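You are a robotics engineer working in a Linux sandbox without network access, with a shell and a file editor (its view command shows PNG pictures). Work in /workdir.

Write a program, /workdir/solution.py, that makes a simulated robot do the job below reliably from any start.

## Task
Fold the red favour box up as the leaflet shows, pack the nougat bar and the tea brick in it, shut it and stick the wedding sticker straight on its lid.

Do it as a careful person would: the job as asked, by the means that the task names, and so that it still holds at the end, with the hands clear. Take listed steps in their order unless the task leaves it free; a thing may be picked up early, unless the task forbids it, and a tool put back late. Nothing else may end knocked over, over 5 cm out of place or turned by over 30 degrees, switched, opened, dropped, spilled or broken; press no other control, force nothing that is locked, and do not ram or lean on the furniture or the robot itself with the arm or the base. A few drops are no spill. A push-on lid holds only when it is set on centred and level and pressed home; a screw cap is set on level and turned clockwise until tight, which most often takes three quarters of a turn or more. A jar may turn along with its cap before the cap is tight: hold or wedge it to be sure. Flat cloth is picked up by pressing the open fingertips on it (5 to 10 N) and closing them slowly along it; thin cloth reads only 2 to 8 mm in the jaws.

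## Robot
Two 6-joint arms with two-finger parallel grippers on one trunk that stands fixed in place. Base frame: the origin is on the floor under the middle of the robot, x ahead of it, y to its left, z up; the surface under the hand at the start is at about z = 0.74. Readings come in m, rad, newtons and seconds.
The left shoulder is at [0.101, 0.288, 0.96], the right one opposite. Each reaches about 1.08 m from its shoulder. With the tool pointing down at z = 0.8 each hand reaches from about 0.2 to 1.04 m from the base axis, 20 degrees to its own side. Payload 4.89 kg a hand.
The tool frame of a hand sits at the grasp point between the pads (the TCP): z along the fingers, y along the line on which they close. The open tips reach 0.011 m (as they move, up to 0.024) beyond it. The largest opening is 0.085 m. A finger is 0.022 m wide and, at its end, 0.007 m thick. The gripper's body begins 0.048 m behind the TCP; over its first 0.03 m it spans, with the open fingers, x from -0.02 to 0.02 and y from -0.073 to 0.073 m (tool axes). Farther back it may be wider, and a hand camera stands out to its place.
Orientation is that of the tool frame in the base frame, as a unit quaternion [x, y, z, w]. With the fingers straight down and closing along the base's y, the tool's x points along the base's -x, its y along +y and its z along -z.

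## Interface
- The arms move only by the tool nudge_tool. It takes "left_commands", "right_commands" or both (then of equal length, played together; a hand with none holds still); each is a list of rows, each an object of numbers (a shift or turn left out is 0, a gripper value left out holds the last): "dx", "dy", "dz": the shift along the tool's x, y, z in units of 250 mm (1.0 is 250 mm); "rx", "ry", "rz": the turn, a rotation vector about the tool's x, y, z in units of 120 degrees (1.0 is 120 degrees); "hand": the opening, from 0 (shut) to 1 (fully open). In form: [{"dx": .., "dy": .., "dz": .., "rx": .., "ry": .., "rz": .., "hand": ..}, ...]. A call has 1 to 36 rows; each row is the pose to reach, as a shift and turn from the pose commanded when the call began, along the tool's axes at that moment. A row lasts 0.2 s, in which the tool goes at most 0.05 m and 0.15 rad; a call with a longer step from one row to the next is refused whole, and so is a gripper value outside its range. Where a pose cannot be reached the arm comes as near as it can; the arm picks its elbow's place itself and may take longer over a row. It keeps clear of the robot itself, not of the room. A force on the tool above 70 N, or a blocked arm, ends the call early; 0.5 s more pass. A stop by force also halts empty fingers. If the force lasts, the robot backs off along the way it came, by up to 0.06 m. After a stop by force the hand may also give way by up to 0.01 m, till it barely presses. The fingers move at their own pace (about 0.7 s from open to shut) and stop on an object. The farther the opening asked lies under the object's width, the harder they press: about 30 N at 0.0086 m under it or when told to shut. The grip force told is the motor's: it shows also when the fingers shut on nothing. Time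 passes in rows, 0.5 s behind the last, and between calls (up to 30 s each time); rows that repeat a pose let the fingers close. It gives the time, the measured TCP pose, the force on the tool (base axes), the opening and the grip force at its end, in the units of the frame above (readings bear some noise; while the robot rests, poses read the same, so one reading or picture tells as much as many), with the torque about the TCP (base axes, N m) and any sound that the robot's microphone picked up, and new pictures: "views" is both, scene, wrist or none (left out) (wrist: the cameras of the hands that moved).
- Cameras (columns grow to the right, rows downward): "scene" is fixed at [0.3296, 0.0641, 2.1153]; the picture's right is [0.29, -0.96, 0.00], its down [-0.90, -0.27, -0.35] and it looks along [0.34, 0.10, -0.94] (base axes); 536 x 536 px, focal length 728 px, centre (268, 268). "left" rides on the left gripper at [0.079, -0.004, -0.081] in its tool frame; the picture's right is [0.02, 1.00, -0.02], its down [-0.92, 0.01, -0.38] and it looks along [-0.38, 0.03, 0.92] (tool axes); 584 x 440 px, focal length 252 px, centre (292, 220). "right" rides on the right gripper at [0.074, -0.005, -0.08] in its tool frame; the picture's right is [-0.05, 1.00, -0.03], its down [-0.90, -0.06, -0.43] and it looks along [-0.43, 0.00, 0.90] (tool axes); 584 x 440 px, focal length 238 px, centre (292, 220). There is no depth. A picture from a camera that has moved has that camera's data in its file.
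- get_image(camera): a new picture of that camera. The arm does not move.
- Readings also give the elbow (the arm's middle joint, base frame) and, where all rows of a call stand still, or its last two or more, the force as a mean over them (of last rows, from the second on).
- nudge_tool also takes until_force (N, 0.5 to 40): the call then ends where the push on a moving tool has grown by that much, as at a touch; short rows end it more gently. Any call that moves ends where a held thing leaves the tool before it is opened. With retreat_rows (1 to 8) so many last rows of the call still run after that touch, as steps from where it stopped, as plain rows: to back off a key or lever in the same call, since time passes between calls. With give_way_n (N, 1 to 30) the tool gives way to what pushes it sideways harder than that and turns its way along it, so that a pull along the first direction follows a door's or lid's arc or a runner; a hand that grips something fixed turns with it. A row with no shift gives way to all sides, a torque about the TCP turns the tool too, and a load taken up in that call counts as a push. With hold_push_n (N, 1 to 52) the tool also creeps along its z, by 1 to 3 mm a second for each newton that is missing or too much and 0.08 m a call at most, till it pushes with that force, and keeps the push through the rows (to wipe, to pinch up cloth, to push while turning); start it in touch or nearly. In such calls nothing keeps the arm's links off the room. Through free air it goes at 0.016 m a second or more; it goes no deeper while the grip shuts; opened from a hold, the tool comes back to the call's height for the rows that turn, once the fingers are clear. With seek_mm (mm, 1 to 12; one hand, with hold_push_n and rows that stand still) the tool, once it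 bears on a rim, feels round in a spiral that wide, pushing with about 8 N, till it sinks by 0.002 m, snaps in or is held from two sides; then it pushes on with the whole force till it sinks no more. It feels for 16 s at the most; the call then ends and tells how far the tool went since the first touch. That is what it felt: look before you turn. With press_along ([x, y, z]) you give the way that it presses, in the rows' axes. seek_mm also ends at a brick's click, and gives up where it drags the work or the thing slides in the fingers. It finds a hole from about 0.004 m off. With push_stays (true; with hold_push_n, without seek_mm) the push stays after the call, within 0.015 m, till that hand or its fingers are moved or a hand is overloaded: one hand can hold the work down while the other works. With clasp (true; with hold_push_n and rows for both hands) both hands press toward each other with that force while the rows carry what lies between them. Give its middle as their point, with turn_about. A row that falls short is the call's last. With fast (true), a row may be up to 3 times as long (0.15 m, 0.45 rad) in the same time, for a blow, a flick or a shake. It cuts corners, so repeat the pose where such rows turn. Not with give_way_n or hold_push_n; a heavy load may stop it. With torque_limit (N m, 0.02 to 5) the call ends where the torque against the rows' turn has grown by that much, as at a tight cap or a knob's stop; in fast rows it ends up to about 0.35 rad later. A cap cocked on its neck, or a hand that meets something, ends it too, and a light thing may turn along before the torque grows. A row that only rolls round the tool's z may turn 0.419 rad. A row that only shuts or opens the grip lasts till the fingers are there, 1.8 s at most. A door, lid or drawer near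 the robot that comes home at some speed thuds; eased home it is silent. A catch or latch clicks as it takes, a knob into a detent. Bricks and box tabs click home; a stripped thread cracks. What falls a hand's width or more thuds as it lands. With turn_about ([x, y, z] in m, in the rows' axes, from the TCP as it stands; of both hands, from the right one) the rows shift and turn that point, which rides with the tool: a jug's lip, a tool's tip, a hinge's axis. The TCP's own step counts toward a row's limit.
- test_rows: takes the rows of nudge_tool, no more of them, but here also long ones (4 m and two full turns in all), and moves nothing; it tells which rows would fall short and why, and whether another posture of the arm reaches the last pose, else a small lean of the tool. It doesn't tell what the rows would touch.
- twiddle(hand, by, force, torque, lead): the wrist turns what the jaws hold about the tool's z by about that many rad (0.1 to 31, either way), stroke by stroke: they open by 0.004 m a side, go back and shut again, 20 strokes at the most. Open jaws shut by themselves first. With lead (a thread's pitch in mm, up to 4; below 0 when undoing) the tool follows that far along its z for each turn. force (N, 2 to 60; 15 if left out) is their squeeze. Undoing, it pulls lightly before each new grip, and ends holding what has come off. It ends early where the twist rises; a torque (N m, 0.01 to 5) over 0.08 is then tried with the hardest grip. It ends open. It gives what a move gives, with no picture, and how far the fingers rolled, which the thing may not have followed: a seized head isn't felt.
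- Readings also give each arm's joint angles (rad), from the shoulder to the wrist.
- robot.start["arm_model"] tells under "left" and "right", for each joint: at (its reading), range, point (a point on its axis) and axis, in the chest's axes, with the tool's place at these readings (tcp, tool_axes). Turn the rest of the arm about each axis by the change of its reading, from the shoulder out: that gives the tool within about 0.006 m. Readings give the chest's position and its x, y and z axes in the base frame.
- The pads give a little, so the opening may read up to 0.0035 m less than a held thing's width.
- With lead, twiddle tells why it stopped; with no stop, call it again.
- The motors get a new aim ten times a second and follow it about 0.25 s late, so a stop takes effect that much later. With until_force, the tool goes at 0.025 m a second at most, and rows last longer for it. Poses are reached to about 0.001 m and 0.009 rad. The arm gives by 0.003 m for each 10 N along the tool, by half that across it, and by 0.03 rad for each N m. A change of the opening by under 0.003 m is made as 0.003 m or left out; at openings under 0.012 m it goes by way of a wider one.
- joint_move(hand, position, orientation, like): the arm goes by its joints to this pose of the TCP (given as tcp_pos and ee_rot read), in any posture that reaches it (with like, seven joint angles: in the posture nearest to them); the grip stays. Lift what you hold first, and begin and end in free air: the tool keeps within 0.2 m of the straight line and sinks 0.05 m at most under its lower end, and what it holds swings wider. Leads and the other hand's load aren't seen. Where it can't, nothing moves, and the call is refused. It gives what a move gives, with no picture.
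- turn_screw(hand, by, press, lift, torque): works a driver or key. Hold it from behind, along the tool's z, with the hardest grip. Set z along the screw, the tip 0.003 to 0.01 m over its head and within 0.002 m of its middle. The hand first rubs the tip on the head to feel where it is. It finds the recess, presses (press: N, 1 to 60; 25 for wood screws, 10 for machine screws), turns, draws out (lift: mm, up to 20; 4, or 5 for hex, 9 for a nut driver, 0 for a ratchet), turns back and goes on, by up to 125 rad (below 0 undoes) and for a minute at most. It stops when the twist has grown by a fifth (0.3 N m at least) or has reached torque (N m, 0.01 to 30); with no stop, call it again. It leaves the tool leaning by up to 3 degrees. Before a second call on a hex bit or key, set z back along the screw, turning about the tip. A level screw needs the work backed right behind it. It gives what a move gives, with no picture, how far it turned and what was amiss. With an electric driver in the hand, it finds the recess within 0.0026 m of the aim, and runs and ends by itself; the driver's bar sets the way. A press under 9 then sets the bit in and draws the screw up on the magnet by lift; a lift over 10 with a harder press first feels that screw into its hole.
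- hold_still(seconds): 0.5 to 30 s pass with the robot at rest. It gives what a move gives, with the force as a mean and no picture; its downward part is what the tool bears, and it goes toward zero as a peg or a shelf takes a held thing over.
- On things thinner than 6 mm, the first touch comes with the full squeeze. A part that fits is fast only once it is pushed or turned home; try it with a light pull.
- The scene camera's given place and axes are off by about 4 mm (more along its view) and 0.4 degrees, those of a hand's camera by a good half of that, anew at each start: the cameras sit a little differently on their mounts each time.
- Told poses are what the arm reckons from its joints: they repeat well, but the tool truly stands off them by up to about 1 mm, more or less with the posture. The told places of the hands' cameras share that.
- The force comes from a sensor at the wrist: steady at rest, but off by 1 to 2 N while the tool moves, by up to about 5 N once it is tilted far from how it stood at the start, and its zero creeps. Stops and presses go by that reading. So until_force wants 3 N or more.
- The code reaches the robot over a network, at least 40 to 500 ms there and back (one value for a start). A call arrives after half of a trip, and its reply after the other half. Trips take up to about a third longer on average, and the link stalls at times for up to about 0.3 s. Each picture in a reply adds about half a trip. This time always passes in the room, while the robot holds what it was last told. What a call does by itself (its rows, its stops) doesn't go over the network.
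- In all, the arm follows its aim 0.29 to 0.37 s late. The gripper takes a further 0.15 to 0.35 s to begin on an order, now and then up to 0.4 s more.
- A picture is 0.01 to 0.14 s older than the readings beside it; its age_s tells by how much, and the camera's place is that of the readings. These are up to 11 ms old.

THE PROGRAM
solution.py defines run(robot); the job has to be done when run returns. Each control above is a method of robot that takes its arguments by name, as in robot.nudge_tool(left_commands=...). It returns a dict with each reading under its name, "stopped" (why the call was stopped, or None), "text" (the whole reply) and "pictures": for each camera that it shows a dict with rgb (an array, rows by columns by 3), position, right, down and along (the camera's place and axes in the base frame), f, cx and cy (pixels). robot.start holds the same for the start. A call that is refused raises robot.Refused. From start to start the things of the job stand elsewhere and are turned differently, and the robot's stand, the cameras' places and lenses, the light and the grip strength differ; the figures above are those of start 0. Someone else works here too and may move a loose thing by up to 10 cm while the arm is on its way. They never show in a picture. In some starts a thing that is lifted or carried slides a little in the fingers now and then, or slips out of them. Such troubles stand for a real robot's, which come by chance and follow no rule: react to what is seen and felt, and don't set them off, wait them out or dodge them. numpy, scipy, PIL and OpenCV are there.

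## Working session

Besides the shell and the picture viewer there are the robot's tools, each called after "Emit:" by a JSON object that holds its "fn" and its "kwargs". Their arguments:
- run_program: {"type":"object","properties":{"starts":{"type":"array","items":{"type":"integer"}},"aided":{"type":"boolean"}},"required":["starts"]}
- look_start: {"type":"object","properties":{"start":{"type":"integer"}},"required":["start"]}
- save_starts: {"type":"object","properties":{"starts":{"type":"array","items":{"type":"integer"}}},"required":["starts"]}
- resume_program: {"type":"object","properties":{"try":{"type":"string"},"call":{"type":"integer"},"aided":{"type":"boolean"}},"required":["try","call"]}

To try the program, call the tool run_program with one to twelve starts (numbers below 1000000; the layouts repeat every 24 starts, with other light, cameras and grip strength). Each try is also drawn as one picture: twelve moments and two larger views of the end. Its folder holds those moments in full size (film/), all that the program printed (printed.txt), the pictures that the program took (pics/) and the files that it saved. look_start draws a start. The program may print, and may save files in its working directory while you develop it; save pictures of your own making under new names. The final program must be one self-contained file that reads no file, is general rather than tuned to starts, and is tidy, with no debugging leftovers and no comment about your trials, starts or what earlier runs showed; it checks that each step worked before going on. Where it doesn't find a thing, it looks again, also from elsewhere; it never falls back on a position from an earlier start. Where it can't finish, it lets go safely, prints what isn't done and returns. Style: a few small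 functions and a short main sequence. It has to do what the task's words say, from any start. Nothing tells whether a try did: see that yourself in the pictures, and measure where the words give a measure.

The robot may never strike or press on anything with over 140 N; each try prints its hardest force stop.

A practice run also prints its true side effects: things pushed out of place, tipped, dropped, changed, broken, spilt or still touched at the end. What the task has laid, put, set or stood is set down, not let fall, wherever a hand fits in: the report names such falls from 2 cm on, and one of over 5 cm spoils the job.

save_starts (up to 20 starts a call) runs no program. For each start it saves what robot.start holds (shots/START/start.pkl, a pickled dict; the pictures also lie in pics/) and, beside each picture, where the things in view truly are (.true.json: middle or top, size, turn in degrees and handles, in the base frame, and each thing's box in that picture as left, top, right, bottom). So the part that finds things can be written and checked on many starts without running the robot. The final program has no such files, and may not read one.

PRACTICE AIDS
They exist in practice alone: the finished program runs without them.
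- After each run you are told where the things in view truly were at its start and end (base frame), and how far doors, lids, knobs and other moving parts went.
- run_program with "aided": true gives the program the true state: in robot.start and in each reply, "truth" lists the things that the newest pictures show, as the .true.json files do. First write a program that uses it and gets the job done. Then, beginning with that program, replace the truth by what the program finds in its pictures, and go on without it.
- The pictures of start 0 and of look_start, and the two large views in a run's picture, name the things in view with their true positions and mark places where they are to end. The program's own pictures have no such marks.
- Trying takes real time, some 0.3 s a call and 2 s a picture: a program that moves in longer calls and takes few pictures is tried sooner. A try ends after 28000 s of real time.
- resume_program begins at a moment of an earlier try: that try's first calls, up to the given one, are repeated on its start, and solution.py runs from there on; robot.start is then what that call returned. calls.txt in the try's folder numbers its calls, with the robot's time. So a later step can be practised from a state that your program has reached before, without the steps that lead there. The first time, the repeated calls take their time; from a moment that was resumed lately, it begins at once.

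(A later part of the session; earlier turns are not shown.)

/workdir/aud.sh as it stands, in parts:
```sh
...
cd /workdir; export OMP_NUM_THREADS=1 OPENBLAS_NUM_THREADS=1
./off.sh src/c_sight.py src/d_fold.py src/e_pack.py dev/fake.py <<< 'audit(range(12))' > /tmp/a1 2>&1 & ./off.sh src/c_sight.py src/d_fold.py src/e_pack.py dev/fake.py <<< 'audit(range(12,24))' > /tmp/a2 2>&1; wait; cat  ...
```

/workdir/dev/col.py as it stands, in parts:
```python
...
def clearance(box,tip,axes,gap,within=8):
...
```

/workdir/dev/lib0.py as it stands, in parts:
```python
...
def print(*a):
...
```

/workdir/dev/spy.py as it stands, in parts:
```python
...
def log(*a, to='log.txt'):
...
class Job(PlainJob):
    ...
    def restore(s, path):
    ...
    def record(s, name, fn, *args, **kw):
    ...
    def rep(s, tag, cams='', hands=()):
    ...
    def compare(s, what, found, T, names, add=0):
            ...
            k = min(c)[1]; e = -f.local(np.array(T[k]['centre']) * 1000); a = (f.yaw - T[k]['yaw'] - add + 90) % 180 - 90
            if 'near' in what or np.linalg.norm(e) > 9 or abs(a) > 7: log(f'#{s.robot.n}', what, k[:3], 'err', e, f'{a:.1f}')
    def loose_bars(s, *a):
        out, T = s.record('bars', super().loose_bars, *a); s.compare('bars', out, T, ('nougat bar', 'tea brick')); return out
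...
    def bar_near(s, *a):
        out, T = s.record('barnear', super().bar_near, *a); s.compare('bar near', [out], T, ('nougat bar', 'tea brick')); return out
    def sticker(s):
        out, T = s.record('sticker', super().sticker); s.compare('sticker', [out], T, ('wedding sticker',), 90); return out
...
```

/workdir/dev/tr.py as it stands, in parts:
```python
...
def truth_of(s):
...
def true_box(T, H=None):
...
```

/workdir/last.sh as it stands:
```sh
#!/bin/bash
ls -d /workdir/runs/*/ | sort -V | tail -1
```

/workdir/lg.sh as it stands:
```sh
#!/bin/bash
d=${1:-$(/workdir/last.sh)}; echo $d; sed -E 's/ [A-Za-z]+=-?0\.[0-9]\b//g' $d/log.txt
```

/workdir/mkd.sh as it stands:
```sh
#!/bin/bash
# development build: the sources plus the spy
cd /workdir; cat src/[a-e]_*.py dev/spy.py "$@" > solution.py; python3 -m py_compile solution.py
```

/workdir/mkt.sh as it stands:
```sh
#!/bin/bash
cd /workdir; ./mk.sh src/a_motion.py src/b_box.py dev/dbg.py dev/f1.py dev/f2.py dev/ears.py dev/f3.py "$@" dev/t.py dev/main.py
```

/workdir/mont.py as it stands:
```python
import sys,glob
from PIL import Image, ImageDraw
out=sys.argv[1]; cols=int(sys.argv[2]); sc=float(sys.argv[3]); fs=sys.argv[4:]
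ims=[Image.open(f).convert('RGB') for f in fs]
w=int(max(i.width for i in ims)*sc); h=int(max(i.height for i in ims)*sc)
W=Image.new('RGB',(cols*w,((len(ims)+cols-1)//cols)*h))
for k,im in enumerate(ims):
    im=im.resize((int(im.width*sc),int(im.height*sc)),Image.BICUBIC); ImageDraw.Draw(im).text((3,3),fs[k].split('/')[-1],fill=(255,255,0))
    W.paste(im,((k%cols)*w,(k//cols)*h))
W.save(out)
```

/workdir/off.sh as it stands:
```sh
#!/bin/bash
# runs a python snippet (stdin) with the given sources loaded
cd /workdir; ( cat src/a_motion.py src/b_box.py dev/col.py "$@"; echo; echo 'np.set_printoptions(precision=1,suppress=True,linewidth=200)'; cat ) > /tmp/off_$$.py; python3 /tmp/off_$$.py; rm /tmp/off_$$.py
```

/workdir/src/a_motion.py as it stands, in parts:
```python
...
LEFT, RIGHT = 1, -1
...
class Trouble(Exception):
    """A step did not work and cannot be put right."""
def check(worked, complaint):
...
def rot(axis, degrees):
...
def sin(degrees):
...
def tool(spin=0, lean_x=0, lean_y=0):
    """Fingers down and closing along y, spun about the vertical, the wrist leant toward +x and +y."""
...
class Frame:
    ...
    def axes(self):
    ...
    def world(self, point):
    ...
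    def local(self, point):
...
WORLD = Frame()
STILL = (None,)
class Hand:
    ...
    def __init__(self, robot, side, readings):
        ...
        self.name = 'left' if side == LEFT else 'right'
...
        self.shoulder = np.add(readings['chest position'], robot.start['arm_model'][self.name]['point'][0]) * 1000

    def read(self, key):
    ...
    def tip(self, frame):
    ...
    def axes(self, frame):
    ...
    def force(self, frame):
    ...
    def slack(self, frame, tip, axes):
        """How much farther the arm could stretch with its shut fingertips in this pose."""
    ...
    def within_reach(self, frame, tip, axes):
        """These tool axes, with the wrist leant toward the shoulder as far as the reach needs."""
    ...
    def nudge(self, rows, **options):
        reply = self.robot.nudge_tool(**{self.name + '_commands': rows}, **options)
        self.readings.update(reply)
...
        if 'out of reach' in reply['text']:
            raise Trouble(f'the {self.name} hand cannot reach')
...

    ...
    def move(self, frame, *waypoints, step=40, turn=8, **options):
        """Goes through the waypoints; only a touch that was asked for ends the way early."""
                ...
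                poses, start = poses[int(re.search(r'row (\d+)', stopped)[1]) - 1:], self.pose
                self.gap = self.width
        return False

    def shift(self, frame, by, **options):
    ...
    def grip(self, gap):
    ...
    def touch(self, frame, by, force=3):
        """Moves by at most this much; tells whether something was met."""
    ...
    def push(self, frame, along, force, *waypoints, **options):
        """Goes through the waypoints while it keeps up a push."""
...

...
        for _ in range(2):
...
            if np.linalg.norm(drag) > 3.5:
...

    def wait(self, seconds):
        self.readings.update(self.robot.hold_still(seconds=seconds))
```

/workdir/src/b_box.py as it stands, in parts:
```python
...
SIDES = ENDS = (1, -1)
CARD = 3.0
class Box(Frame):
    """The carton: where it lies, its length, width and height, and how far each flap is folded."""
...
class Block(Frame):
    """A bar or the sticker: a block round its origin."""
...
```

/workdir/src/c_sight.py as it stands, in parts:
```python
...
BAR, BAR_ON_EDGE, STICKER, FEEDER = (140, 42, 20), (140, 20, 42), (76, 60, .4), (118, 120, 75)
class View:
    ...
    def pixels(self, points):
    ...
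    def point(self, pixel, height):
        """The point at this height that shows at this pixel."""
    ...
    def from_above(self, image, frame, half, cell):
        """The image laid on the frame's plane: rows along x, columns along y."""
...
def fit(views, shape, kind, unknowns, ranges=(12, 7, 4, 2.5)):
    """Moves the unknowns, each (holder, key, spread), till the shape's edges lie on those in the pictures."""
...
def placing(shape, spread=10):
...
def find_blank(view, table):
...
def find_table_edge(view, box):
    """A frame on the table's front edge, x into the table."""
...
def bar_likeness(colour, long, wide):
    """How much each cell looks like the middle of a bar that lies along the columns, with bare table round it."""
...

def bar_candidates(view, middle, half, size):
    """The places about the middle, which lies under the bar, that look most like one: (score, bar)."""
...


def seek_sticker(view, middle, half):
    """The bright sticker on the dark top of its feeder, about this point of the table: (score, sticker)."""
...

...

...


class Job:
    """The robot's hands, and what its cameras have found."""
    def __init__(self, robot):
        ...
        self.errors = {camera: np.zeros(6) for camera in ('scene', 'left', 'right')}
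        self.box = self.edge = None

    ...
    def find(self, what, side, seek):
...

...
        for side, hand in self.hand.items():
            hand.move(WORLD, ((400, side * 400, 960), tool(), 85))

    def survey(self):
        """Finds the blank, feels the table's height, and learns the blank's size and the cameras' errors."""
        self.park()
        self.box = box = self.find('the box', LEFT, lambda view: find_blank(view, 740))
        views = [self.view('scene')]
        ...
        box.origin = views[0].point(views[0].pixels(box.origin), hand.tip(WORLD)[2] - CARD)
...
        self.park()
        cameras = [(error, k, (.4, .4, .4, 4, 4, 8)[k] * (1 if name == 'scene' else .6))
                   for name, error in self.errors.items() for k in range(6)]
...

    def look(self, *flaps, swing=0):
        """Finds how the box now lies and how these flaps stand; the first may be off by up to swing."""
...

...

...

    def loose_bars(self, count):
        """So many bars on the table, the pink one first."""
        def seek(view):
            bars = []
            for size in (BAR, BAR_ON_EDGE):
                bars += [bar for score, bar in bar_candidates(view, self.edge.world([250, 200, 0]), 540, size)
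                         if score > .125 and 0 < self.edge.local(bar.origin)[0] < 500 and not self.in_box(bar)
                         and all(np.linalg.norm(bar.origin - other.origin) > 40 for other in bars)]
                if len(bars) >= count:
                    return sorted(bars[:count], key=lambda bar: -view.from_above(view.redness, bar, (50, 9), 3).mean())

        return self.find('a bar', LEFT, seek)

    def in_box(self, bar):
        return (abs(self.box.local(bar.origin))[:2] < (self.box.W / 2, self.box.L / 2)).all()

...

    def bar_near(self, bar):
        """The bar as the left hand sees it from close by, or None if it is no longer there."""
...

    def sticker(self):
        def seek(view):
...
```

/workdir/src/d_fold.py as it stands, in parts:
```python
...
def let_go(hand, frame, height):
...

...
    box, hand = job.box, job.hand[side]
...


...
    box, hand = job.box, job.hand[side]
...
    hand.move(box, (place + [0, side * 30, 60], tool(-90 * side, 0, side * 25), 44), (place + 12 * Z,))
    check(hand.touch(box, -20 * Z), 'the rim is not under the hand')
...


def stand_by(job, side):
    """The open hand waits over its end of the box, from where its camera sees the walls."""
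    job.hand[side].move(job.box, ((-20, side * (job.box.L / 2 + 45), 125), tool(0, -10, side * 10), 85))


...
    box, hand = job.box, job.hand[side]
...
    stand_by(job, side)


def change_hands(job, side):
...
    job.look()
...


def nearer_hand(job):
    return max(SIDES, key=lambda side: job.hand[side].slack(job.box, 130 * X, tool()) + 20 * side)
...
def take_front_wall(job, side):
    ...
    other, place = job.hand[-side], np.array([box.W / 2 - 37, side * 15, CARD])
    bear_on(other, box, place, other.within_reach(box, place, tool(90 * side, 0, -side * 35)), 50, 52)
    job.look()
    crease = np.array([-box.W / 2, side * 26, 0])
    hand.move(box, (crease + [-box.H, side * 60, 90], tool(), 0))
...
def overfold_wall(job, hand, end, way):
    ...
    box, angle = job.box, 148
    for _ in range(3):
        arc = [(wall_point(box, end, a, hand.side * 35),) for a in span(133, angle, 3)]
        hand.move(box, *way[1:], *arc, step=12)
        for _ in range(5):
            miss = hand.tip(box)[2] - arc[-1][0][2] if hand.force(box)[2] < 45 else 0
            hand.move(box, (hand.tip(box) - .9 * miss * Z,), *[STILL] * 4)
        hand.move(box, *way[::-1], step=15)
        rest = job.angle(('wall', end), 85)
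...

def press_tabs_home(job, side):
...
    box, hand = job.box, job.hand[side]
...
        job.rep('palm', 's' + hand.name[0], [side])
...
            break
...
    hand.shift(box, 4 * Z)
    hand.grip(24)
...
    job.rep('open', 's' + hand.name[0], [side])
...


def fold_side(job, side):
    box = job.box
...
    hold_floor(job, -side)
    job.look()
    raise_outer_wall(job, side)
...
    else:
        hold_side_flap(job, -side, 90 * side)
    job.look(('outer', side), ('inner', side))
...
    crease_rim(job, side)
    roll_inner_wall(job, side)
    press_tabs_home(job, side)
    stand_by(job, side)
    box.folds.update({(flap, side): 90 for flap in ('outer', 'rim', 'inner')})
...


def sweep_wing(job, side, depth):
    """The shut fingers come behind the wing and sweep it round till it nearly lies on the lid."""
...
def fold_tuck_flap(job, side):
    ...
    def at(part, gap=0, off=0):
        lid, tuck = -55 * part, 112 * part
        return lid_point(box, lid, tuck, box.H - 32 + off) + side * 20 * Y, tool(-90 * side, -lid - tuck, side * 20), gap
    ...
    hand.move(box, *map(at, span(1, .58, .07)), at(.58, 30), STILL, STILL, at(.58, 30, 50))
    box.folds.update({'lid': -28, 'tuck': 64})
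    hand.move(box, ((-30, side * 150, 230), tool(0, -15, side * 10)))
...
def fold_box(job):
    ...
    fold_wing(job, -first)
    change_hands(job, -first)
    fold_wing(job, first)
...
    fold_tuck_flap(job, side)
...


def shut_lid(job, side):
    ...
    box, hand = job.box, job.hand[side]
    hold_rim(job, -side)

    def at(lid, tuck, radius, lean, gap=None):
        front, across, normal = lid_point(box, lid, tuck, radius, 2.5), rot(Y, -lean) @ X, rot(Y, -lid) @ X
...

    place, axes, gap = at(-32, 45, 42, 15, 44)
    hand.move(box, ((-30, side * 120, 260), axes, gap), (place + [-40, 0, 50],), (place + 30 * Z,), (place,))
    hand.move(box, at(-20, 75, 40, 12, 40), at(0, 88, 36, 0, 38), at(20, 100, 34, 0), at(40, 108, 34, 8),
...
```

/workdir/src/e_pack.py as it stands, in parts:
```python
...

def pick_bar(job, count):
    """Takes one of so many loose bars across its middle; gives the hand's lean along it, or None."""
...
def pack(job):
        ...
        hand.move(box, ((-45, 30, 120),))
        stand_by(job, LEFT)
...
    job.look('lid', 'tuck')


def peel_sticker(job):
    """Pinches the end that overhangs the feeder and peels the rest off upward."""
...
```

```bash
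cd /workdir && python3 - <<'E'
p='src/a_motion.py'; s=open(p).read()
a=s.index("    def press(self"); b=s.index("    def wait")
s=s[:a]+'''    def press(self, force, sideways=0 * Z):
        """Presses down, with just this share of the force to a side, until the hand is next moved."""
        self.push(WORLD, sideways - Z, force, *[STILL] * 5, push_stays=True)
        for _ in range(2):
            drag = self.force(WORLD) * [1, 1, 0] + force * sideways
            if np.linalg.norm(drag) > 3.5:
                self.push(WORLD, sideways - Z, force, (self.tip(WORLD) + .17 * drag,), STILL, STILL, push_stays=True)

'''+s[b:]
s=s.replace("        self.gap = self.width\n        self.shoulder","        self.gap, self.clicks = self.width, 0\n        self.shoulder")
s=s.replace("        self.readings.update(reply)\n        if 'out","        self.readings.update(reply)\n        self.clicks += ''.join(re.findall('heard:.*', reply['text'])).count('click')\n        if 'out")
open(p,'w').write(s)

p='src/c_sight.py'; s=open(p).read()
s=s.replace('''        for side, hand in self.hand.items():
            hand.move(WORLD, ((400, side * 400, 960), tool(), 85))
        self.box''','''        self.park()
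        self.box''')
s=s.replace('''    def survey(self):''','''    def park(self):
        for side, hand in self.hand.items():
            hand.move(WORLD, ((400, side * 400, 960), tool(), 85))

    def survey(self):''')
s=s.replace("        hand.move(box, (60 * Z,), ((-60, hand.side * 200, 130),))\n","        hand.move(box, (100 * Z,))\n        self.park()\n")
s=s.replace("if score > .15 and","if score > .125 and").replace("self.box = self.edge = None","self.box = self.edge = self.holder = None")
s=s.replace('''    def bar_near(self''','''    def packed_bars(self):
        """The bars that lie in the box, from the front to the back."""
        view = self.view('scene')
        bars = [bar for score, bar in bar_candidates(view, self.box.world(CARD * Z), 210, BAR) if score > .125 and self.in_box(bar)]
        for bar in bars:
            fit([view], bar, any_edge, placing(bar), (6, 4))
        return sorted(bars, key=lambda bar: self.box.local(bar.origin)[0])

    def bar_near(self''')
open(p,'w').write(s)

p='src/d_fold.py'; s=open(p).read()
a=s.index("def hold_rim"); b=s.index("def nearer_hand")
s=s[:a]+'''def grip_side(job, side):
    box, hand = job.box, job.hand[side]
    place = np.array([32 - box.W / 2, side * (box.L / 2 - 3.5), box.H - 18])
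    hand.move(box, (place + 50 * Z, tool(0, -25), 34))
    hand.move(box, (place,), (None, None, 0), *[STILL] * 5, step=12)
    check(6 < hand.width < 13, 'the side wall is not between the fingers')


def hold_rim(job, side, force=40):
    """Bears on the outer edge of a side wall, clear of the lid and of what goes into the box."""
    box, hand = job.box, job.hand[side]
    place = np.array([-14, side * (box.L / 2 + 5), box.H])
    hand.move(box, (place + [0, side * 30, 60], tool(-90 * side, 0, side * 25), 44), (place + 12 * Z,))
    check(hand.touch(box, -20 * Z), 'the rim is not under the hand')
    hand.press(force, box.axes @ [0, -side * .2, 0])


def stand_by(job, side):
    """The open hand waits over its end of the box, from where its camera sees the walls."""
    job.hand[side].move(job.box, ((-20, side * (job.box.L / 2 + 45), 125), tool(0, -10, side * 10), 85))


def leave_box(job, side):
    box, hand = job.box, job.hand[side]
    if hand.gap < 6 < hand.width:
        hand.grip(26)
    let_go(hand, box, box.H + 40)
    hand.move(box, ((-30, side * (box.L / 2 + 65), 120),))
    stand_by(job, side)


'''+s[b:]
a=s.index("def press_tabs_home"); b=s.index("def sweep_wing")
s=s[:a]+'''def press_tabs_home(job, side):
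    """While the fingers keep the two walls together, the hand leans till its palm presses the rim down."""
    box, hand = job.box, job.hand[side]
    for gap in (10, 8.5, 11):
        hand.move(box, ((box.W / 2 - 26, hand.tip(box)[1] + .15 * hand.force(box)[1], box.H - 30), tool(0, -40), gap), step=3, turn=4)
        hand.push(box, -Z, 50, *[STILL] * 12, push_stays=True)
        job.rep('palm', 's' + hand.name[0], [side])
        if hand.clicks >= 2:
            break
    check(hand.clicks, 'the tabs of a side wall do not click home')
    hand.shift(box, 4 * Z)
    hand.grip(24)
    hand.push(box, -Z, 50, *[STILL] * 15)
    job.rep('open', 's' + hand.name[0], [side])
    hand.shift(box, 60 * Z - 30 * X)


def fold_side(job, side):
    box = job.box
    leave_box(job, side)
    hold_floor(job, -side)
    job.look()
    raise_outer_wall(job, side)
    let_go(job.hand[-side], box, 110)
    if ('outer', -side) in box.folds:
        grip_side(job, -side)
    else:
        hold_side_flap(job, -side, 90 * side)
    job.look(('outer', side), ('inner', side))
    job.hand[side].clicks = 0
    crease_rim(job, side)
    roll_inner_wall(job, side)
    press_tabs_home(job, side)
    stand_by(job, side)
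    box.folds.update({(flap, side): 90 for flap in ('outer', 'rim', 'inner')})
    box.folds.update({flap: 90 for end in ENDS for flap in (('wall', end), ('ear', end, side))})
    check(job.angle(('outer', side), 70, 20) > 84, 'a side wall does not hold')


'''+s[b:]
s=s.replace('''    change_hands(job, -first)
    fold_wing(job, first)
    change_hands(job, -nearer_hand(job))
    fold_tuck_flap(job, nearer_hand(job))
''','''    change_hands(job, -first)
    fold_wing(job, first)
    side = nearer_hand(job)
    if side != first:
        change_hands(job, first)
    fold_tuck_flap(job, side)
    leave_box(job, -side)
''')
s=s.replace('''def nearer_hand''','''def change_hands(job, side):
    leave_box(job, -side)
    job.look()
    grip_side(job, side)


def nearer_hand''')
s=s.replace('''    change_hands(job, -side)

    def at(lid, tuck''','''    hold_rim(job, -side)

    def at(lid, tuck''').replace("    leave_rim(job, -side)\n    stand_by(job, -side)\n","    leave_box(job, -side)\n")
open(p,'w').write(s)

p='src/e_pack.py'; s=open(p).read()
s=s.replace("    change_hands(job, RIGHT)\n","    job.look()\n    hold_rim(job, RIGHT, 15)\n")
s=s.replace("        stand_by(job, LEFT)\n    job.look('lid', 'tuck')","        stand_by(job, LEFT)\n        job.packed_bars()\n    leave_box(job, RIGHT)\n    job.look('lid', 'tuck')")
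open(p,'w').write(s)

p='dev/spy.py'; s=open(p).read()
s=s.replace("    def bar_near(s","""    def packed_bars(s, *a):
        out, T = s.record('packed', super().packed_bars, *a); s.compare('packed near', out, T, ('nougat bar', 'tea brick')); log('  in box', *[s.box.local(b.origin)[:2].round() for b in out]); return out
    def bar_near(s""")
open(p,'w').write(s)
E
sed -i 's/self.box = self.edge = self.holder = None/self.box = self.edge = None/' src/c_sight.py
cat > dev/x.py <<'E'
def main(robot):
    job=Job(robot); job.restore('/workdir/runs/047_start8/0241_look.pkl'); first=1; box=job.box
    fold_side(job, -first)
    fold_wing(job, -first)
    change_hands(job, -first)
    fold_wing(job, first)
    side = nearer_hand(job)
    if side != first:
        change_hands(job, first)
    fold_tuck_flap(job, side)
    leave_box(job, -side)
    pack(job)
    shut_lid(job, nearer_hand(job))
    job.hand[RIGHT].move(job.box, ((-150, -230, 150), tool(0, -25), 85))
    stick_on(job)
E
./mkd.sh dev/x.py
```

```text
(no output)
```

Emit:
{"fn": "resume_program", "kwargs": {"try": "047_start8", "call": 241, "aided": true}}

```text
start 8: the program ran to its end; ended at 845 s after 144 calls; force stops 1, the hardest at 70 N; side effects: fav box right side is still touched; fav box right roll is still touched; fav nougat is still touched; picture: runs/048_start8/film.png
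truly, at the start (base frame, m): red favour box middle [0.718, 0.135, 0.746], turned -86.0 degrees; nougat bar middle [0.739, 0.453, 0.754], turned 14.0 degrees; red favour box inside top [0.722, 0.135, 0.747], turned -86.0 degrees; tea brick middle [0.821, 0.351, 0.754], turned -33.0 degrees; wedding sticker middle [0.871, -0.253, 0.818], turned -87.0 degrees; red favour box right inner wall middle [0.733, -0.061, 0.746], turned to 0.0 degrees (shut 90.0, open 0.0); red favour box right wall top middle [0.73, -0.025, 0.746], turned to 0.0 degrees (shut 90.0, open 0.0); red favour box right front ear middle [0.641, 0.019, 0.746], turned to -0.0 degrees (shut 90.0, open 0.0); red favour box right outer wall middle [0.728, 0.012, 0.746], turned to -0.0 degrees (shut 90.0, open 0.0); red favour box left inner wall middle [0.704, 0.331, 0.746], turned to 0.0 degrees (shut 90.0, open 0.0); red favour box left wall top middle [0.706, 0.294, 0.746], turned to 0.0 degrees (shut 90.0, open 0.0); red favour box left front ear middle [0.624, 0.238, 0.746], turned to -0.0 degrees (shut 90.0, open 0.0); red favour box right back ear middle [0.813, 0.032, 0.746], turned to 0.0 degrees (shut 90.0, open 0.0); red favour box left outer wall middle [0.709, 0.258, 0.746], turned to -0.0 degrees (shut 90.0, open 0.0); label feeder middle [0.916, -0.251, 0.782], turned -87.0 degrees; red favour box front wall middle [0.631, 0.128, 0.746], turned to 0.0 degrees (shut 90.0, open 0.0)
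truly, at the end (base frame, m): red favour box middle [0.693, 0.068, 0.746], turned -81.0 degrees; nougat bar middle [0.724, 0.072, 0.759], turned -81.0 degrees; red favour box inside top [0.697, 0.069, 0.747], turned -81.0 degrees; tea brick middle [0.821, 0.351, 0.754], turned -33.0 degrees; wedding sticker middle [0.871, -0.253, 0.818], turned -87.0 degrees; red favour box right wall top middle [0.707, -0.017, 0.813], turned to 92.6 degrees (shut 90.0, open 0.0); red favour box front wall middle [0.64, 0.06, 0.779], turned to 89.3 degrees (shut 90.0, open 0.0); red favour box right outer wall middle [0.707, -0.02, 0.779], turned to 89.8 degrees (shut 90.0, open 0.0); red favour box back wall middle [0.747, 0.077, 0.779], turned to 89.3 degrees (shut 90.0, open 0.0); red favour box right inner wall middle [0.706, -0.013, 0.779], turned to 86.8 degrees (shut 90.0, open 0.0); red favour box right front ear middle [0.677, -0.022, 0.778], turned to 89.5 degrees (shut 90.0, open 0.0); red favour box left inner wall middle [0.681, 0.15, 0.781], turned to 100.0 degrees (shut 90.0, open 0.0); red favour box right lid wing middle [0.761, 0.0, 0.871], turned to 91.0 degrees (shut 90.0, open 0.0); red favour box left outer wall middle [0.679, 0.157, 0.779], turned to 89.7 degrees (shut 90.0, open 0.0); red favour box left wall top middle [0.68, 0.153, 0.813], turned to 79.2 degrees (shut 90.0, open 0.0); red favour box left front ear middle [0.65, 0.149, 0.778], turned to 89.5 degrees (shut 90.0, open 0.0)
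truly, parts that move: red favour box right inner wall turns from 90 (shut) to 0 (open) degrees: 0 at the start, 0 to 108.8 on the way, 86.8 at the end; red favour box right wall top turns from 90 (shut) to 0 (open) degrees: 0 at the start, -2.9 to 98 on the way, 92.6 at the end; red favour box right front ear turns from 90 (shut) to 0 (open) degrees: -0 at the start, -0 to 114.1 on the way, 89.5 at the end; red favour box right outer wall turns from 90 (shut) to 0 (open) degrees: -0 at the start, -4.4 to 90.4 on the way, 89.8 at the end; red favour box left inner wall turns from 90 (shut) to 0 (open) degrees: 0 at the start, 0 to 115.3 on the way, 100 at the end; red favour box left wall top turns from 90 (shut) to 0 (open) degrees: 0 at the start, 0 to 88 on the way, 79.2 at the end; red favour box left front ear turns from 90 (shut) to 0 (open) degrees: -0 at the start, -0 to 106.7 on the way, 89.5 at the end; red favour box right back ear turns from 90 (shut) to 0 (open) degrees: 0 at the start, 0 to 90 on the way, 89.5 at the end
```

```bash
cd /workdir && ./lg.sh
```

```text
/workdir/runs/048_start8/
#255 fold_side | B=88 F=88 Lbe=90 Lfe=90 Li=92 Lo=90 Lt=88 Rbe=88 Rfe=63
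#273 raise_outer_wall Ri=38(38)  
#284 fold_side Ro=38 Ri=18(35)!! | Li=99 Lt=81
 #290 pressed -6,-79,69 f-5,0,34 g0 Rfe=114 Ri=6 Ro=89 Rt=95
 #297 shut 3,-87,23 f-0,0,-2 g11 box -1,-2,4/-0/2 Rfe=90 Ri=109 Rt=69
  #300 press_tabs_home:1062 heard: click, click
 #302 palm 27,-86,19 f-5,0,49 g10 box 1,-0,1/1/0 Ri=86 Rt=95
 #307 open 27,-85,20 f-4,-0,50 g24 
#312 fold_side err 0.6,1.9/0.1 Ro=89(90)  
 #318 held 29,-45,106 f-2,0,0 g0 Rw=155
#323 fold_wing err 0.6,1.6/-0.2 Rw=91(91)  
 #339 held 29,44,106 f2,-1,1 g0 box 1,-1,2/-0/0 Lw=154
#344 fold_wing mv 1,-3/-0 err 0.8,-1.8/-0.1 Lw=87(90)  
#353 fold_tuck_flap err 0.4,-1.6/-0.1 lid=-24 tuck=60  
#361 pack mv -1,3/-0 | lid=-26
#368 bar near nou err [ 0.3 -0.7 -0.4] -0.2
 #373 carried -35,215,45 f-0,-0,-1 g40 n -35,216,47/0/0 
 #375 over -36,-0,101 f-1,-0,-1 g40 n -36,1,103/0/4 
 #379 down 4,0,14 f1,-1,-1 g40 n 4,1,16/0/4 
 #383 laid -26,1,92 f0,-1,-0 g47 n 4,1,13/0/0 
  #385 push_bar_back:1239 stopped: stopped in row 7 (left hand): the force on the tool passed its limit at 70 N (the readings are from after the 
EXC Trouble('the left hand was stopped in row 7 (left hand): the force on the tool passed its limit at 70 N (the readings are from after the stop); the commanded pose is now the measured one') ['pack:1255', 'push_bar_back:1239', 'move:174', 'nudge:142']
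```

```bash
cd /workdir && sed -n '/^#362/,$p' runs/048_start8/trace.txt; python3 ang.py runs/048_start8 Lo,Lt,Li,F,B 250 365; python3 mont.py v/a.png 3 .95 $(ls runs/048_start8/pics/*left.png | tail -5) $(ls runs/048_start8/pics/*scene.png | tail -1)
```

```text
#362 hold_rim:741 r:-14,-95,78.5 f-1,-0,1 g44.4 
#363 hold_rim:742 r:-14,-96,67.2 f-1,-0,1 g44.4 T
#364 hold_rim:743 r:-13,-95,66.6 f-2,-1,15 g45.1 
#366 pick_bar:1207 l:104,370,125.0 f0,-1,0 g85.2 
#367 pick_bar:1208 l:103,370,55.1 f-1,-1,0 g85.2 
#369 pick_bar:1213 l:103,373,34.6 f-1,-1,0 g60.4 
#370 pick_bar:1214 l:104,373,8.3 f-1,0,0 g40.4 
#371 pick_bar:1215 l:104,373,43.5 f-0,-1,-2 g40.4 
#372 set_bar_down:1223 l:-35,215,45.3 f-0,-0,-1 g40.4 
#374 set_bar_down:1225 l:-36,-0,100.7 f-1,-0,-1 g40.4 
#376 set_bar_down:1228 l:4,0,39.2 f-1,-1,-0 g40.4 
#377 set_bar_down:1229 l:4,0,13.6 f1,-1,-1 g40.4 T
#380 set_bar_down:1231 l:4,-0,15.1 f1,-1,-0 g45.1 
#381 set_bar_down:1232 l:-26,1,91.7 f0,-1,-0 g46.8 
#384 push_bar_back:1238 l:-26,0,18.3 f-2,0,7 g0.0 
#385 push_bar_back:1239 l:1,-1,16.7 f1,-1,4 g4.8 
0255_look  Lo=89.6 Lt=87.8 Li=91.6 F=88.0 B=88.0
0273_look  Lo=89.6 Lt=87.8 Li=91.6 F=88.0 B=88.1
0284_look  Lo=89.7 Lt=81.1 Li=99.2 F=87.4 B=88.1
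0290_rep ['pressed'] Lo=89.7 Lt=81.0 Li=99.3 F=89.5
0297_rep ['shut'] Lo=90.4 Lt=81.0 Li=99.3 F=89.4
0302_rep ['palm'] Lo=89.7 Lt=80.5 Li=99.8 F=89.4
0307_rep ['open'] Lo=89.7 Lt=80.4 Li=99.9 B=89.2
0312_look  Lo=89.7 Lt=80.4 Li=99.9 F=89.4
0318_rep ['held'] Lo=90.2 Lt=80.4 Li=99.9 F=89.4
0323_look  Lo=89.7 Lt=80.3 Li=100.0 F=89.5
0331_look  Lo=89.7 Lt=79.3 Li=100.0
0339_rep ['held'] Lo=89.7 Lt=79.3 Li=100.0 F=89.5
0344_look  Lo=89.7 Lt=79.3 Li=100.0 F=89.5 B=89.4
0353_look  Lo=89.7 Lt=79.3 Li=100.0 F=89.6 B=90.1
0361_look  Lo=89.7 Lt=79.3 Li=100.0 F=89.6
0365_bars  Lo=89.7 Lt=79.3 Li=100.0 F=89.6 B=90.1
```

View /workdir/v/a.png

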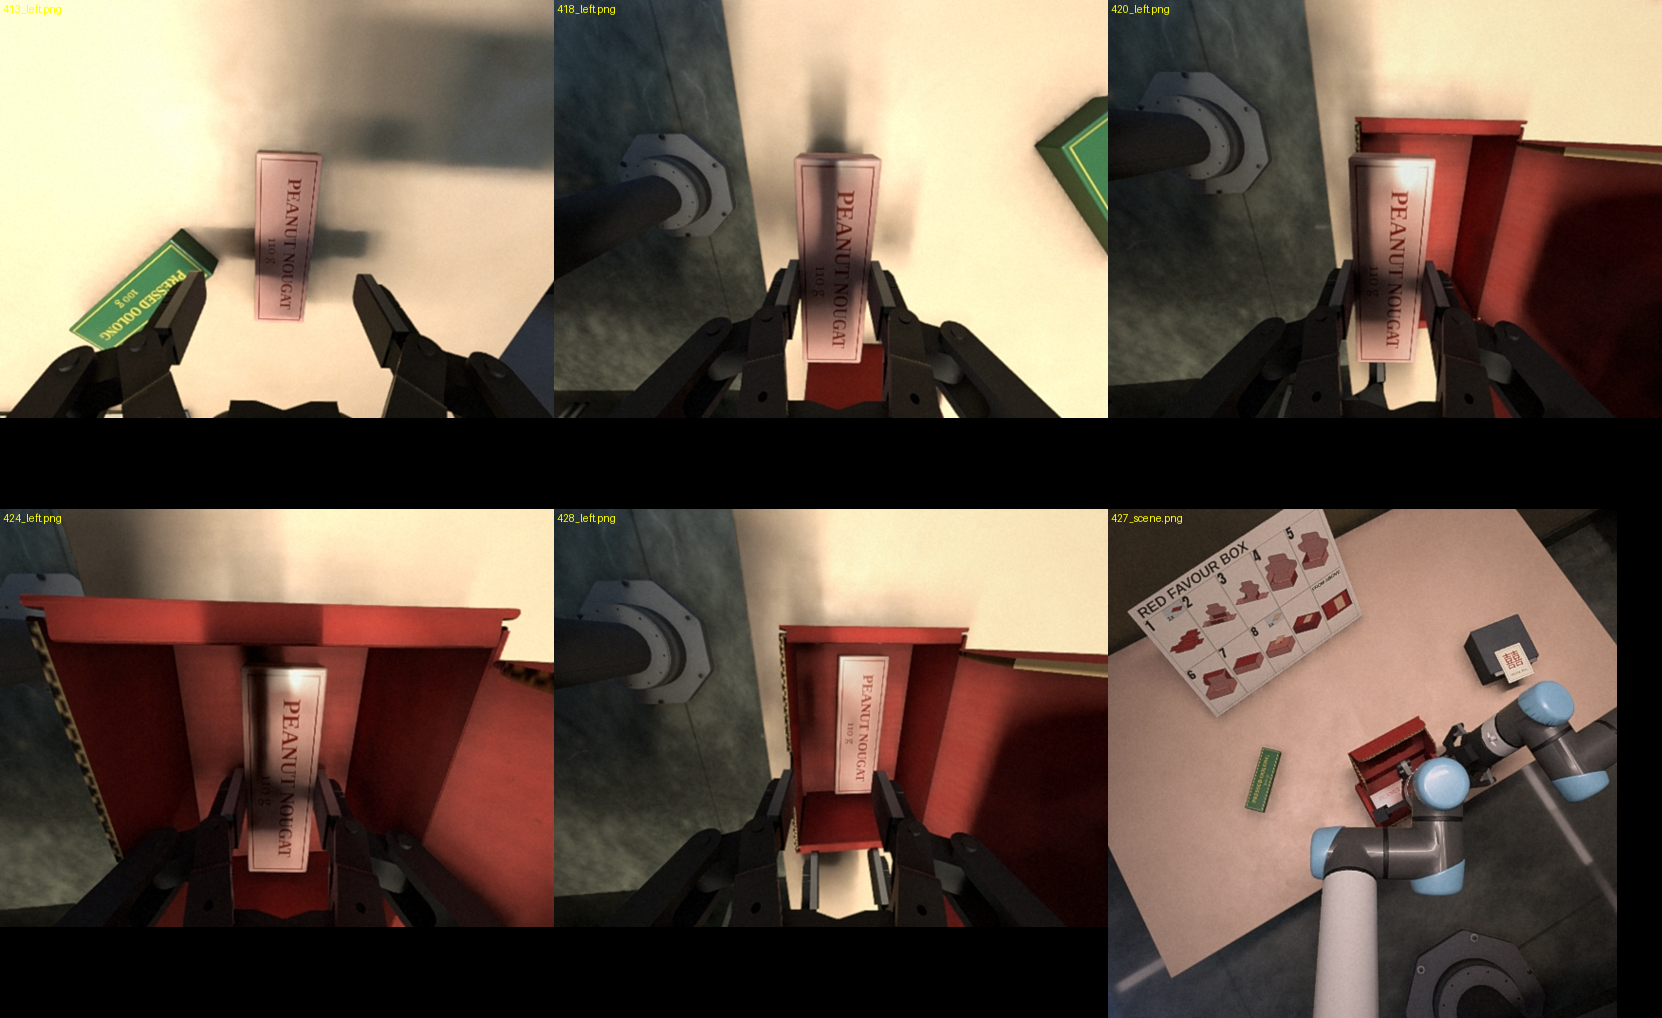

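```bash
cd /workdir && ./off.sh src/c_sight.py dev/tr.py <<'E'
S=[]
for s in range(40):
    try: B=true_box(truth_of(s)); S.append((s,round(B.L),round(B.W),round(B.H)))
    except Exception: pass
print(*[f'{s}:{L},{W},{H}' for s,L,W,H in S])
for size in ((179,107,68),(190,113,70),(200,118,58)):
  for lid in(-25,-36):
    box=Box(Z*0,0,size,{('wall',1):89.5,('wall',-1):89.5,'lid':lid,'tuck':62,**{(k,s):90 for k in('outer','rim','inner','wing') for s in SIDES},**{('ear',e,s):90 for e in ENDS for s in SIDES}})
    print(size,lid)
    if lid==-25:
      for lean in(-4,-10):
        z=13+21*sin(-lean); x=(box.H+1.5-z)*np.tan(np.radians(-lean))
        print('  first',round(x),lean,clearance(box,np.array([x,0,z]),tool(-90,lean),46,6))
    for lean in(6,10,14):
        x=box.W/2-67; print('  second',x,lean,clearance(box,np.array([x,0,23+25*sin(lean)]),tool(-90,lean),46,6))
E
```

```text
0:195,112,63 1:198,114,64 2:196,111,65 3:193,108,64 4:188,107,67 5:192,117,60 6:197,113,65 7:192,118,67 8:179,108,67 9:183,119,62 10:188,114,65 11:193,108,63 12:194,115,62 13:203,108,64 14:186,107,60 15:196,117,62 16:191,109,59 17:198,117,70 18:185,114,57 19:203,110,58 20:203,115,61 21:186,108,62 22:185,114,63 23:182,109,64 24:195,112,63 25:198,114,64 26:196,111,65 27:193,108,64 28:188,107,67 29:192,117,60 30:197,113,65 31:192,118,67 32:179,108,67 33:183,119,62 34:188,114,65 35:193,108,63 36:194,115,62 37:203,108,65 38:186,107,60 39:196,117,62
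(179, 107, 68) -25
  first 4 -4 wall- HIT10 knuckle-/link-; wall+ HIT20 knuckle+; lid HIT81 knuckle+/link+
  first 9 -10 wall- HIT18 knuckle-/link-; wall+ 1 knuckle+; lid 1 knuckle+
  second -13.5 6 wall- HIT2 knuckle-; lid 3 link+
  second -13.5 10 wall- 3 knuckle-; wall+ 3 knuckle+; lid HIT152 link+; tuck 3 wrist; wing+ HIT9 camera
  second -13.5 14 wall+ HIT10 knuckle+; lid HIT82 link+; tuck HIT10 wrist; wing+ HIT12 camera
(179, 107, 68) -36
  second -13.5 6 wall- HIT2 knuckle-
  second -13.5 10 wall- 3 knuckle-; wall+ 3 knuckle+; lid 3 link+
  second -13.5 14 wall+ HIT10 knuckle+; lid HIT186 link+; wing+ 3 camera
(190, 113, 70) -25
  first 4 -4 wall- HIT12 link-; wall+ 1 knuckle+; lid 1 knuckle+
  first 10 -10 wall- HIT18 link-; wall+ 3 knuckle+; lid 3 knuckle+
  second -10.5 6 wall- 2 knuckle-; lid 3 link+; wing+ 5 camera
  second -10.5 10 wall+ 2 link+; lid HIT117 link+; tuck 3 wrist; wing+ HIT8 camera
  second -10.5 14 wall+ HIT22 knuckle+/link+; lid HIT56 link+; tuck HIT9 wrist; wing+ HIT12 camera
(190, 113, 70) -36
  second -10.5 6 wall- 2 knuckle-; lid 6 link+
  second -10.5 10 wall+ 2 link+; lid 1 link+
  second -10.5 14 wall+ HIT22 knuckle+/link+; lid HIT67 link+; wing+ 1 camera
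(200, 118, 58) -25
  first 3 -4 wall- 5 knuckle-
  first 8 -10 wall- 3 knuckle-
  second -8.0 6 
  second -8.0 10 lid 1 link+
  second -8.0 14 wall+ 4 knuckle+; lid HIT74 link+; tuck 2 wrist; wing+ 3 camera
(200, 118, 58) -36
  second -8.0 6 
  second -8.0 10 
  second -8.0 14 wall+ 4 knuckle+; lid 3 link+
```

```bash
cd /workdir && python3 - <<'E'
p='src/c_sight.py'; s=open(p).read()
a=s.index("    def survey(self):"); b=s.index("    def look(self")
s=s[:a]+'''    def examine(self, box):
        """Gives close views of the blank from both hands, and the table's height as felt through the card."""
        views = []
        for side, hand in self.hand.items():
            for pose in (((0, side * 130, 150), tool(0, -10)), ((10, side * 90, 90), tool(-90 * side, -15))):
                hand.move(box, pose, STILL, STILL)
                views.append(self.view(hand.name))
            hand.move(box, ((-60, side * 200, 130), tool(0, -5)))
        hand = max(self.hand.values(), key=lambda hand: hand.slack(box, Z, tool()))
        hand.move(box, (70 * Z, tool(), 0), (25 * Z,))
        check(hand.touch(box, -45 * Z, 4), 'the table is not under the hand')
        hand.push(box, -Z, 4, *[STILL] * 4, push_stays=True)
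        table = hand.tip(WORLD)[2] - CARD
        hand.move(box, (100 * Z,))
        return views, table

    def survey(self):
        """Finds the blank, and learns its size and the cameras' errors while it lies still."""
        def blank():
            self.park()
            return self.find('the box', LEFT, lambda view: find_blank(view, 740))

        box = blank()
        for _ in range(4):
            views, table = self.examine(box)
            before, box = box, blank()
            if np.linalg.norm(box.origin - before.origin) < 2 and abs(box.yaw - before.yaw) < .7:
                break
        scene = self.view('scene')
        box.origin = scene.point(scene.pixels(box.origin), table)
        cameras = [(error, k, (.4, .4, .4, 4, 4, 8)[k] * (1 if name == 'scene' else .6))
                   for name, error in self.errors.items() for k in range(6)]
        unknowns = placing(box, 30) + [(vars(box), key, 8) for key in 'LWH'] + cameras
        fit([scene, *views], box, red_edge, unknowns, (30, 20, 12, 7, 4, 2.5))
        self.box, self.edge = box, find_table_edge(scene, box)

'''+s[b:]
a=s.index("    def loose_bars"); b=s.index("    def sticker(self)")
s=s[:a]+'''    def loose_bars(self, count):
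        """So many bars on the table, the pink one first."""
        def seek(view):
            bars = [bar for bar in seek_bars(view, self.edge.world([250, 200, 0]), 540)
                    if 0 < self.edge.local(bar.origin)[0] < 500 and not self.in_box(bar)][:count]
            return len(bars) == count and sorted(bars, key=lambda bar: -view.from_above(view.redness, bar, (50, 9), 3).mean())

        return self.find('a bar', LEFT, seek)

    def in_box(self, bar):
        return (abs(self.box.local(bar.origin))[:2] < (self.box.W / 2, self.box.L / 2)).all()

    def bars_near(self, middle):
        """The bars that the left hand sees from close by, about this point of the ground."""
        view = self.view('left')
        bars = seek_bars(view, middle, 180)
        for bar in bars:
            fit([view], bar, any_edge, placing(bar), (6, 4, 2.5))
        return bars

'''+s[b:]
a=s.index("def bar_candidates"); b=s.index("def seek_sticker")
s=s[:a]+'''def seek_bars(view, middle, half, cell=3):
    """The bars about this point of the ground, the plainest first."""
    found = []
    for size, odds in ((BAR, 1), (BAR_ON_EDGE, .6)):
        for yaw in range(-150, 30, 5):
            frame = Frame(middle + size[2] * Z, yaw)
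            score = odds * bar_likeness(view.from_above(view.colour, frame, (half, half), cell), *[round(k / 2 / cell) for k in size[:2]])
            while score.max() > .125:
                _, most, _, (column, row) = cv2.minMaxLoc(score)
                place = frame.world([cell * (row - half // cell), cell * (column - half // cell), -size[2] / 2])
                found.append((most, Block(place, yaw, size)))
                cv2.circle(score, (column, row), 12, 0, -1)
    bars = []
    for _, bar in sorted(found, key=lambda entry: -entry[0]):
        if all((abs(other.local(bar.origin))[:2] > (90, 35)).any() for other in bars):
            bars.append(bar)
    return bars


'''+s[b:]
open(p,'w').write(s)

p='src/d_fold.py'; s=open(p).read()
s=s.replace("lid, tuck = -55 * part, 112 * part","lid, tuck = -68 * part, 112 * part").replace("{'lid': -28, 'tuck': 64}","{'lid': -35, 'tuck': 62}")
s=s.replace('''    bear_on(other, box, place, other.within_reach(box, place, tool(90 * side, 0, -side * 35)), 50, 52)
    job.look()
''','''    for _ in range(3):
        bear_on(other, box, place, other.within_reach(box, place, tool(90 * side, 0, -side * 35)), 50, 52)
        job.look()
        if np.linalg.norm(other.tip(box) - place) < 10:
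            break
        let_go(other, box, 50)
''')
s=s.replace("    place, axes, gap = at(-32, 45, 42, 15, 44)\n","    place, axes, gap = at(box.folds['lid'] - 4, box.folds['tuck'] - 17, 42, 15, 44)\n")
open(p,'w').write(s)

p='src/e_pack.py'; s=open(p).read()
a=s.index("def pick_bar"); b=s.index("def peel_sticker")
s=s[:a]+'''def pick_bar(job, bar):
    """Takes the bar across its middle; gives the hand's lean along it, or None if the bar has been moved."""
    hand = job.hand[LEFT]
    hand.move(bar, (80 * Z, hand.within_reach(bar, 0 * Z, tool()), 85), (50 * Z,), STILL)
    for near in job.bars_near(bar.origin - bar.size[2] / 2 * Z):
        if np.linalg.norm(near.origin - bar.origin) < 35:
            near.yaw += 180 * round((bar.yaw - near.yaw) / 180)
            axes, (_, wide, high) = hand.within_reach(near, 0 * Z, tool()), near.size
            hand.move(near, ((high / 2 + 15) * Z, axes, wide + 18))
            if not hand.touch(near, -27 * Z, 5):
                hand.move(near, (None, None, wide - 12), *[STILL] * 5)
                hand.shift(near, 30 * Z, step=10)
                return np.degrees(np.arcsin(axes[0, 2]))


def holds_bar(hand):
    return hand.width > hand.gap + 5


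def set_bar_down(job, pitch, x, lean):
    """Carries the bar low to the box's end, over its wall, and lowers it until it meets something."""
    box, hand = job.box, job.hand[LEFT]
    near, far = round_the_lid(job, Frame(hand.tip(WORLD)), hand.tip(box)[2])
    high = hand.tip(box)[2] + box.H - 8
    hand.move(box, far, (*near, tool(-90, 0, pitch)), step=20)
    job.rep('carried', 'l', [1])
    hand.move(box, ((-30, box.L / 2 + 100, high),), ((-30, 0, high), rot(Y, lean) @ tool(-90, 0, pitch)), step=20)
    job.rep('over', 'l', [1])
    if holds_bar(hand):
        hand.move(box, ((x, 0, high - 12),), step=10)
        hand.touch(box, -(box.H + 15) * Z, 7)
        job.rep('down', 'l', [1])
        hand.move(box, (hand.tip(box) + Z, None, hand.width + 7), *[STILL] * 4)
        hand.move(box, ((x + 20 * sin(lean), 0, 50),), ((-25, 0, high),), step=10)


def look_into_box(job):
    """The bars that lie in the box, the hindmost first."""
    box, hand = job.box, job.hand[LEFT]
    hand.move(box, ((-25, -15, box.H + 25), tool(-90, 0, 15), 0), STILL, STILL)
    return sorted(filter(job.in_box, job.bars_near(box.world(CARD * Z))), key=lambda bar: -box.local(bar.origin)[0])


def slide_bar(job, bar, x):
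    """Draws a bar by its top to this place across the box, and to the middle along it."""
    box, hand = job.box, job.hand[LEFT]
    place = box.local(bar.origin) + [-bar.size[1] / 4, 0, bar.size[2] / 2]
    hand.move(box, ((min(place[0], 0), place[1], box.H + 15), tool(-90, -place[0] / 2)), (place + 22 * Z,))
    hand.touch(box, -30 * Z)
    hand.push(box, -Z, 6, *[STILL] * 3, push_stays=True)
    hand.push(box, -Z, 6, ((x - bar.size[1] / 4, 0, hand.tip(box)[2]), tool(-90, 5 - x / 2)), STILL, step=2.5)
    hand.move(box, (hand.tip(box) + 15 * Z,), ((-20, 0, box.H + 20),), step=15)


def pack(job):
    """The first bar is laid in the middle and slid to the back wall; the second is laid in front of it."""
    box, hand, packed = job.box, job.hand[LEFT], []
    job.look()
    hold_rim(job, RIGHT, 15)
    for _ in range(14):
        places = [box.local(bar.origin) for bar in packed]
        astray = [(bar, x) for bar, (x, y, _) in zip(packed, places) if abs(y) > box.L / 2 - 85]
        if len(packed) == 1 and places[0][0] < box.W / 2 - 26:
            slide_bar(job, packed[0], box.W / 2 - 18)
        elif astray:
            slide_bar(job, *astray[0])
        elif len(packed) < 2:
            stand_by(job, LEFT)
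            bar = job.loose_bars(2 - len(packed))[0]
            way = round_the_lid(job, bar, 125)
            hand.move(box, *way)
            pitch = pick_bar(job, bar)
            if holds_bar(hand):
                set_bar_down(job, pitch, *((box.W / 2 - 68, 9 - (box.W - 107) / 2) if packed else (0, 0)))
            else:
                let_go(hand, box, 125)
                hand.move(box, *way[::-1])
        else:
            stand_by(job, LEFT)
            return leave_box(job, RIGHT)
        packed = look_into_box(job)
    raise Trouble('the bars are not both in the box')


'''+s[b:]
open(p,'w').write(s)
p='src/d_fold.py'; s=open(p).read()
s=s.replace("    hold_rim(job, -side)\n\n    def at(lid, tuck","    job.look('lid', 'tuck')\n    hold_rim(job, -side)\n\n    def at(lid, tuck")
open(p,'w').write(s)

p='dev/spy.py'; s=open(p).read()
a=s.index("    def packed_bars"); b=s.index("    def sticker(s)")
s=s[:a]+'''    def bars_near(s, *a):
        out, T = s.record('barnear', super().bars_near, *a); s.compare('bar near', out or [None], T, ('nougat bar', 'tea brick'))
        if any(map(s.in_box, out)): log('  in box', *[s.box.local(b.origin)[:2].round() for b in out if s.in_box(b)])
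        return out
'''+s[b:]
s=s.replace("if 'near' in what or np.linalg.norm(e) > 9 or abs(a) > 7:","if np.linalg.norm(e) > (2 if 'near' in what else 9) or abs(a) > (1.2 if 'near' in what else 7):")
open(p,'w').write(s)
E
cat > dev/x.py <<'E'
def main(robot):
    job=Job(robot); job.restore('/workdir/runs/048_start8/0344_look.pkl'); first=1; box=job.box
    side = nearer_hand(job)
    fold_tuck_flap(job, side)
    leave_box(job, -side)
    pack(job)
    shut_lid(job, nearer_hand(job))
    job.hand[RIGHT].move(job.box, ((-150, -230, 150), tool(0, -25), 85))
    stick_on(job)
E
./mkd.sh dev/x.py
```

```text
(no output)
```

Emit:
{"fn": "resume_program", "kwargs": {"try": "048_start8", "call": 344, "aided": true}}

```text
start 8: the program ran to its end; ended at 988 s after 103 calls; force stops 0; side effects: fav box flap is still touched; picture: runs/049_start8/film.png
truly, at the start (base frame, m): red favour box middle [0.718, 0.135, 0.746], turned -86.0 degrees; nougat bar middle [0.739, 0.453, 0.754], turned 14.0 degrees; red favour box inside top [0.722, 0.135, 0.747], turned -86.0 degrees; tea brick middle [0.821, 0.351, 0.754], turned -33.0 degrees; wedding sticker middle [0.871, -0.253, 0.818], turned -87.0 degrees; red favour box right inner wall middle [0.733, -0.061, 0.746], turned to 0.0 degrees (shut 90.0, open 0.0); red favour box right wall top middle [0.73, -0.025, 0.746], turned to 0.0 degrees (shut 90.0, open 0.0); red favour box right front ear middle [0.641, 0.019, 0.746], turned to -0.0 degrees (shut 90.0, open 0.0); red favour box right outer wall middle [0.728, 0.012, 0.746], turned to -0.0 degrees (shut 90.0, open 0.0); red favour box left inner wall middle [0.704, 0.331, 0.746], turned to 0.0 degrees (shut 90.0, open 0.0); red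 favour box left wall top middle [0.706, 0.294, 0.746], turned to 0.0 degrees (shut 90.0, open 0.0); red favour box left front ear middle [0.624, 0.238, 0.746], turned to -0.0 degrees (shut 90.0, open 0.0); red favour box right back ear middle [0.813, 0.032, 0.746], turned to 0.0 degrees (shut 90.0, open 0.0); red favour box left outer wall middle [0.709, 0.258, 0.746], turned to -0.0 degrees (shut 90.0, open 0.0); label feeder middle [0.916, -0.251, 0.782], turned -87.0 degrees; red favour box front wall middle [0.631, 0.128, 0.746], turned to 0.0 degrees (shut 90.0, open 0.0)
truly, at the end (base frame, m): red favour box middle [0.713, 0.022, 0.746], turned -93.0 degrees; nougat bar middle [0.74, 0.022, 0.757], turned -90.0 degrees; red favour box inside top [0.717, 0.022, 0.747], turned -93.0 degrees; tea brick middle [0.695, 0.022, 0.757], turned -91.0 degrees; wedding sticker middle [0.871, -0.253, 0.818], turned -87.0 degrees; red favour box left lid wing middle [0.716, 0.101, 0.833], turned to 89.9 degrees (shut 90.0, open 0.0); red favour box left wall top middle [0.717, 0.109, 0.813], turned to 79.1 degrees (shut 90.0, open 0.0); red favour box tuck flap middle [0.667, 0.025, 0.875], turned to 73.0 degrees (shut 90.0, open 0.0); red favour box right lid wing middle [0.708, -0.055, 0.833], turned to 90.6 degrees (shut 90.0, open 0.0); red favour box left front ear middle [0.687, 0.11, 0.778], turned to 89.5 degrees (shut 90.0, open 0.0); red favour box right wall top middle [0.709, -0.064, 0.813], turned to 91.6 degrees (shut 90.0, open 0.0); red favour box left inner wall middle [0.717, 0.105, 0.781], turned to 100.2 degrees (shut 90.0, open 0.0); red favour box left outer wall middle [0.718, 0.112, 0.779], turned to 89.7 degrees (shut 90.0, open 0.0); red favour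 box lid middle [0.73, 0.022, 0.851], turned to 43.8 degrees (shut 90.0, open 0.0); red favour box right outer wall middle [0.709, -0.067, 0.779], turned to 89.6 degrees (shut 90.0, open 0.0); red favour box right inner wall middle [0.709, -0.06, 0.78], turned to 87.8 degrees (shut 90.0, open 0.0)
truly, parts that move: red favour box right inner wall turns from 90 (shut) to 0 (open) degrees: 0 at the start, 0 to 108.8 on the way, 87.8 at the end; red favour box right wall top turns from 90 (shut) to 0 (open) degrees: 0 at the start, -2.9 to 98 on the way, 91.6 at the end; red favour box right front ear turns from 90 (shut) to 0 (open) degrees: -0 at the start, -0 to 114.1 on the way, 89.5 at the end; red favour box right outer wall turns from 90 (shut) to 0 (open) degrees: -0 at the start, -0 to 90.4 on the way, 89.6 at the end; red favour box left inner wall turns from 90 (shut) to 0 (open) degrees: 0 at the start, 0 to 100.2 on the way, 100.2 at the end; red favour box left wall top turns from 90 (shut) to 0 (open) degrees: 0 at the start, 0 to 87.8 on the way, 79.1 at the end; red favour box left front ear turns from 90 (shut) to 0 (open) degrees: -0 at the start, -0 to 90 on the way, 89.5 at the end; red favour box right back ear turns from 90 (shut) to 0 (open) degrees: 0 at the start, 0 to 90 on the way, 89.5 at the end
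```

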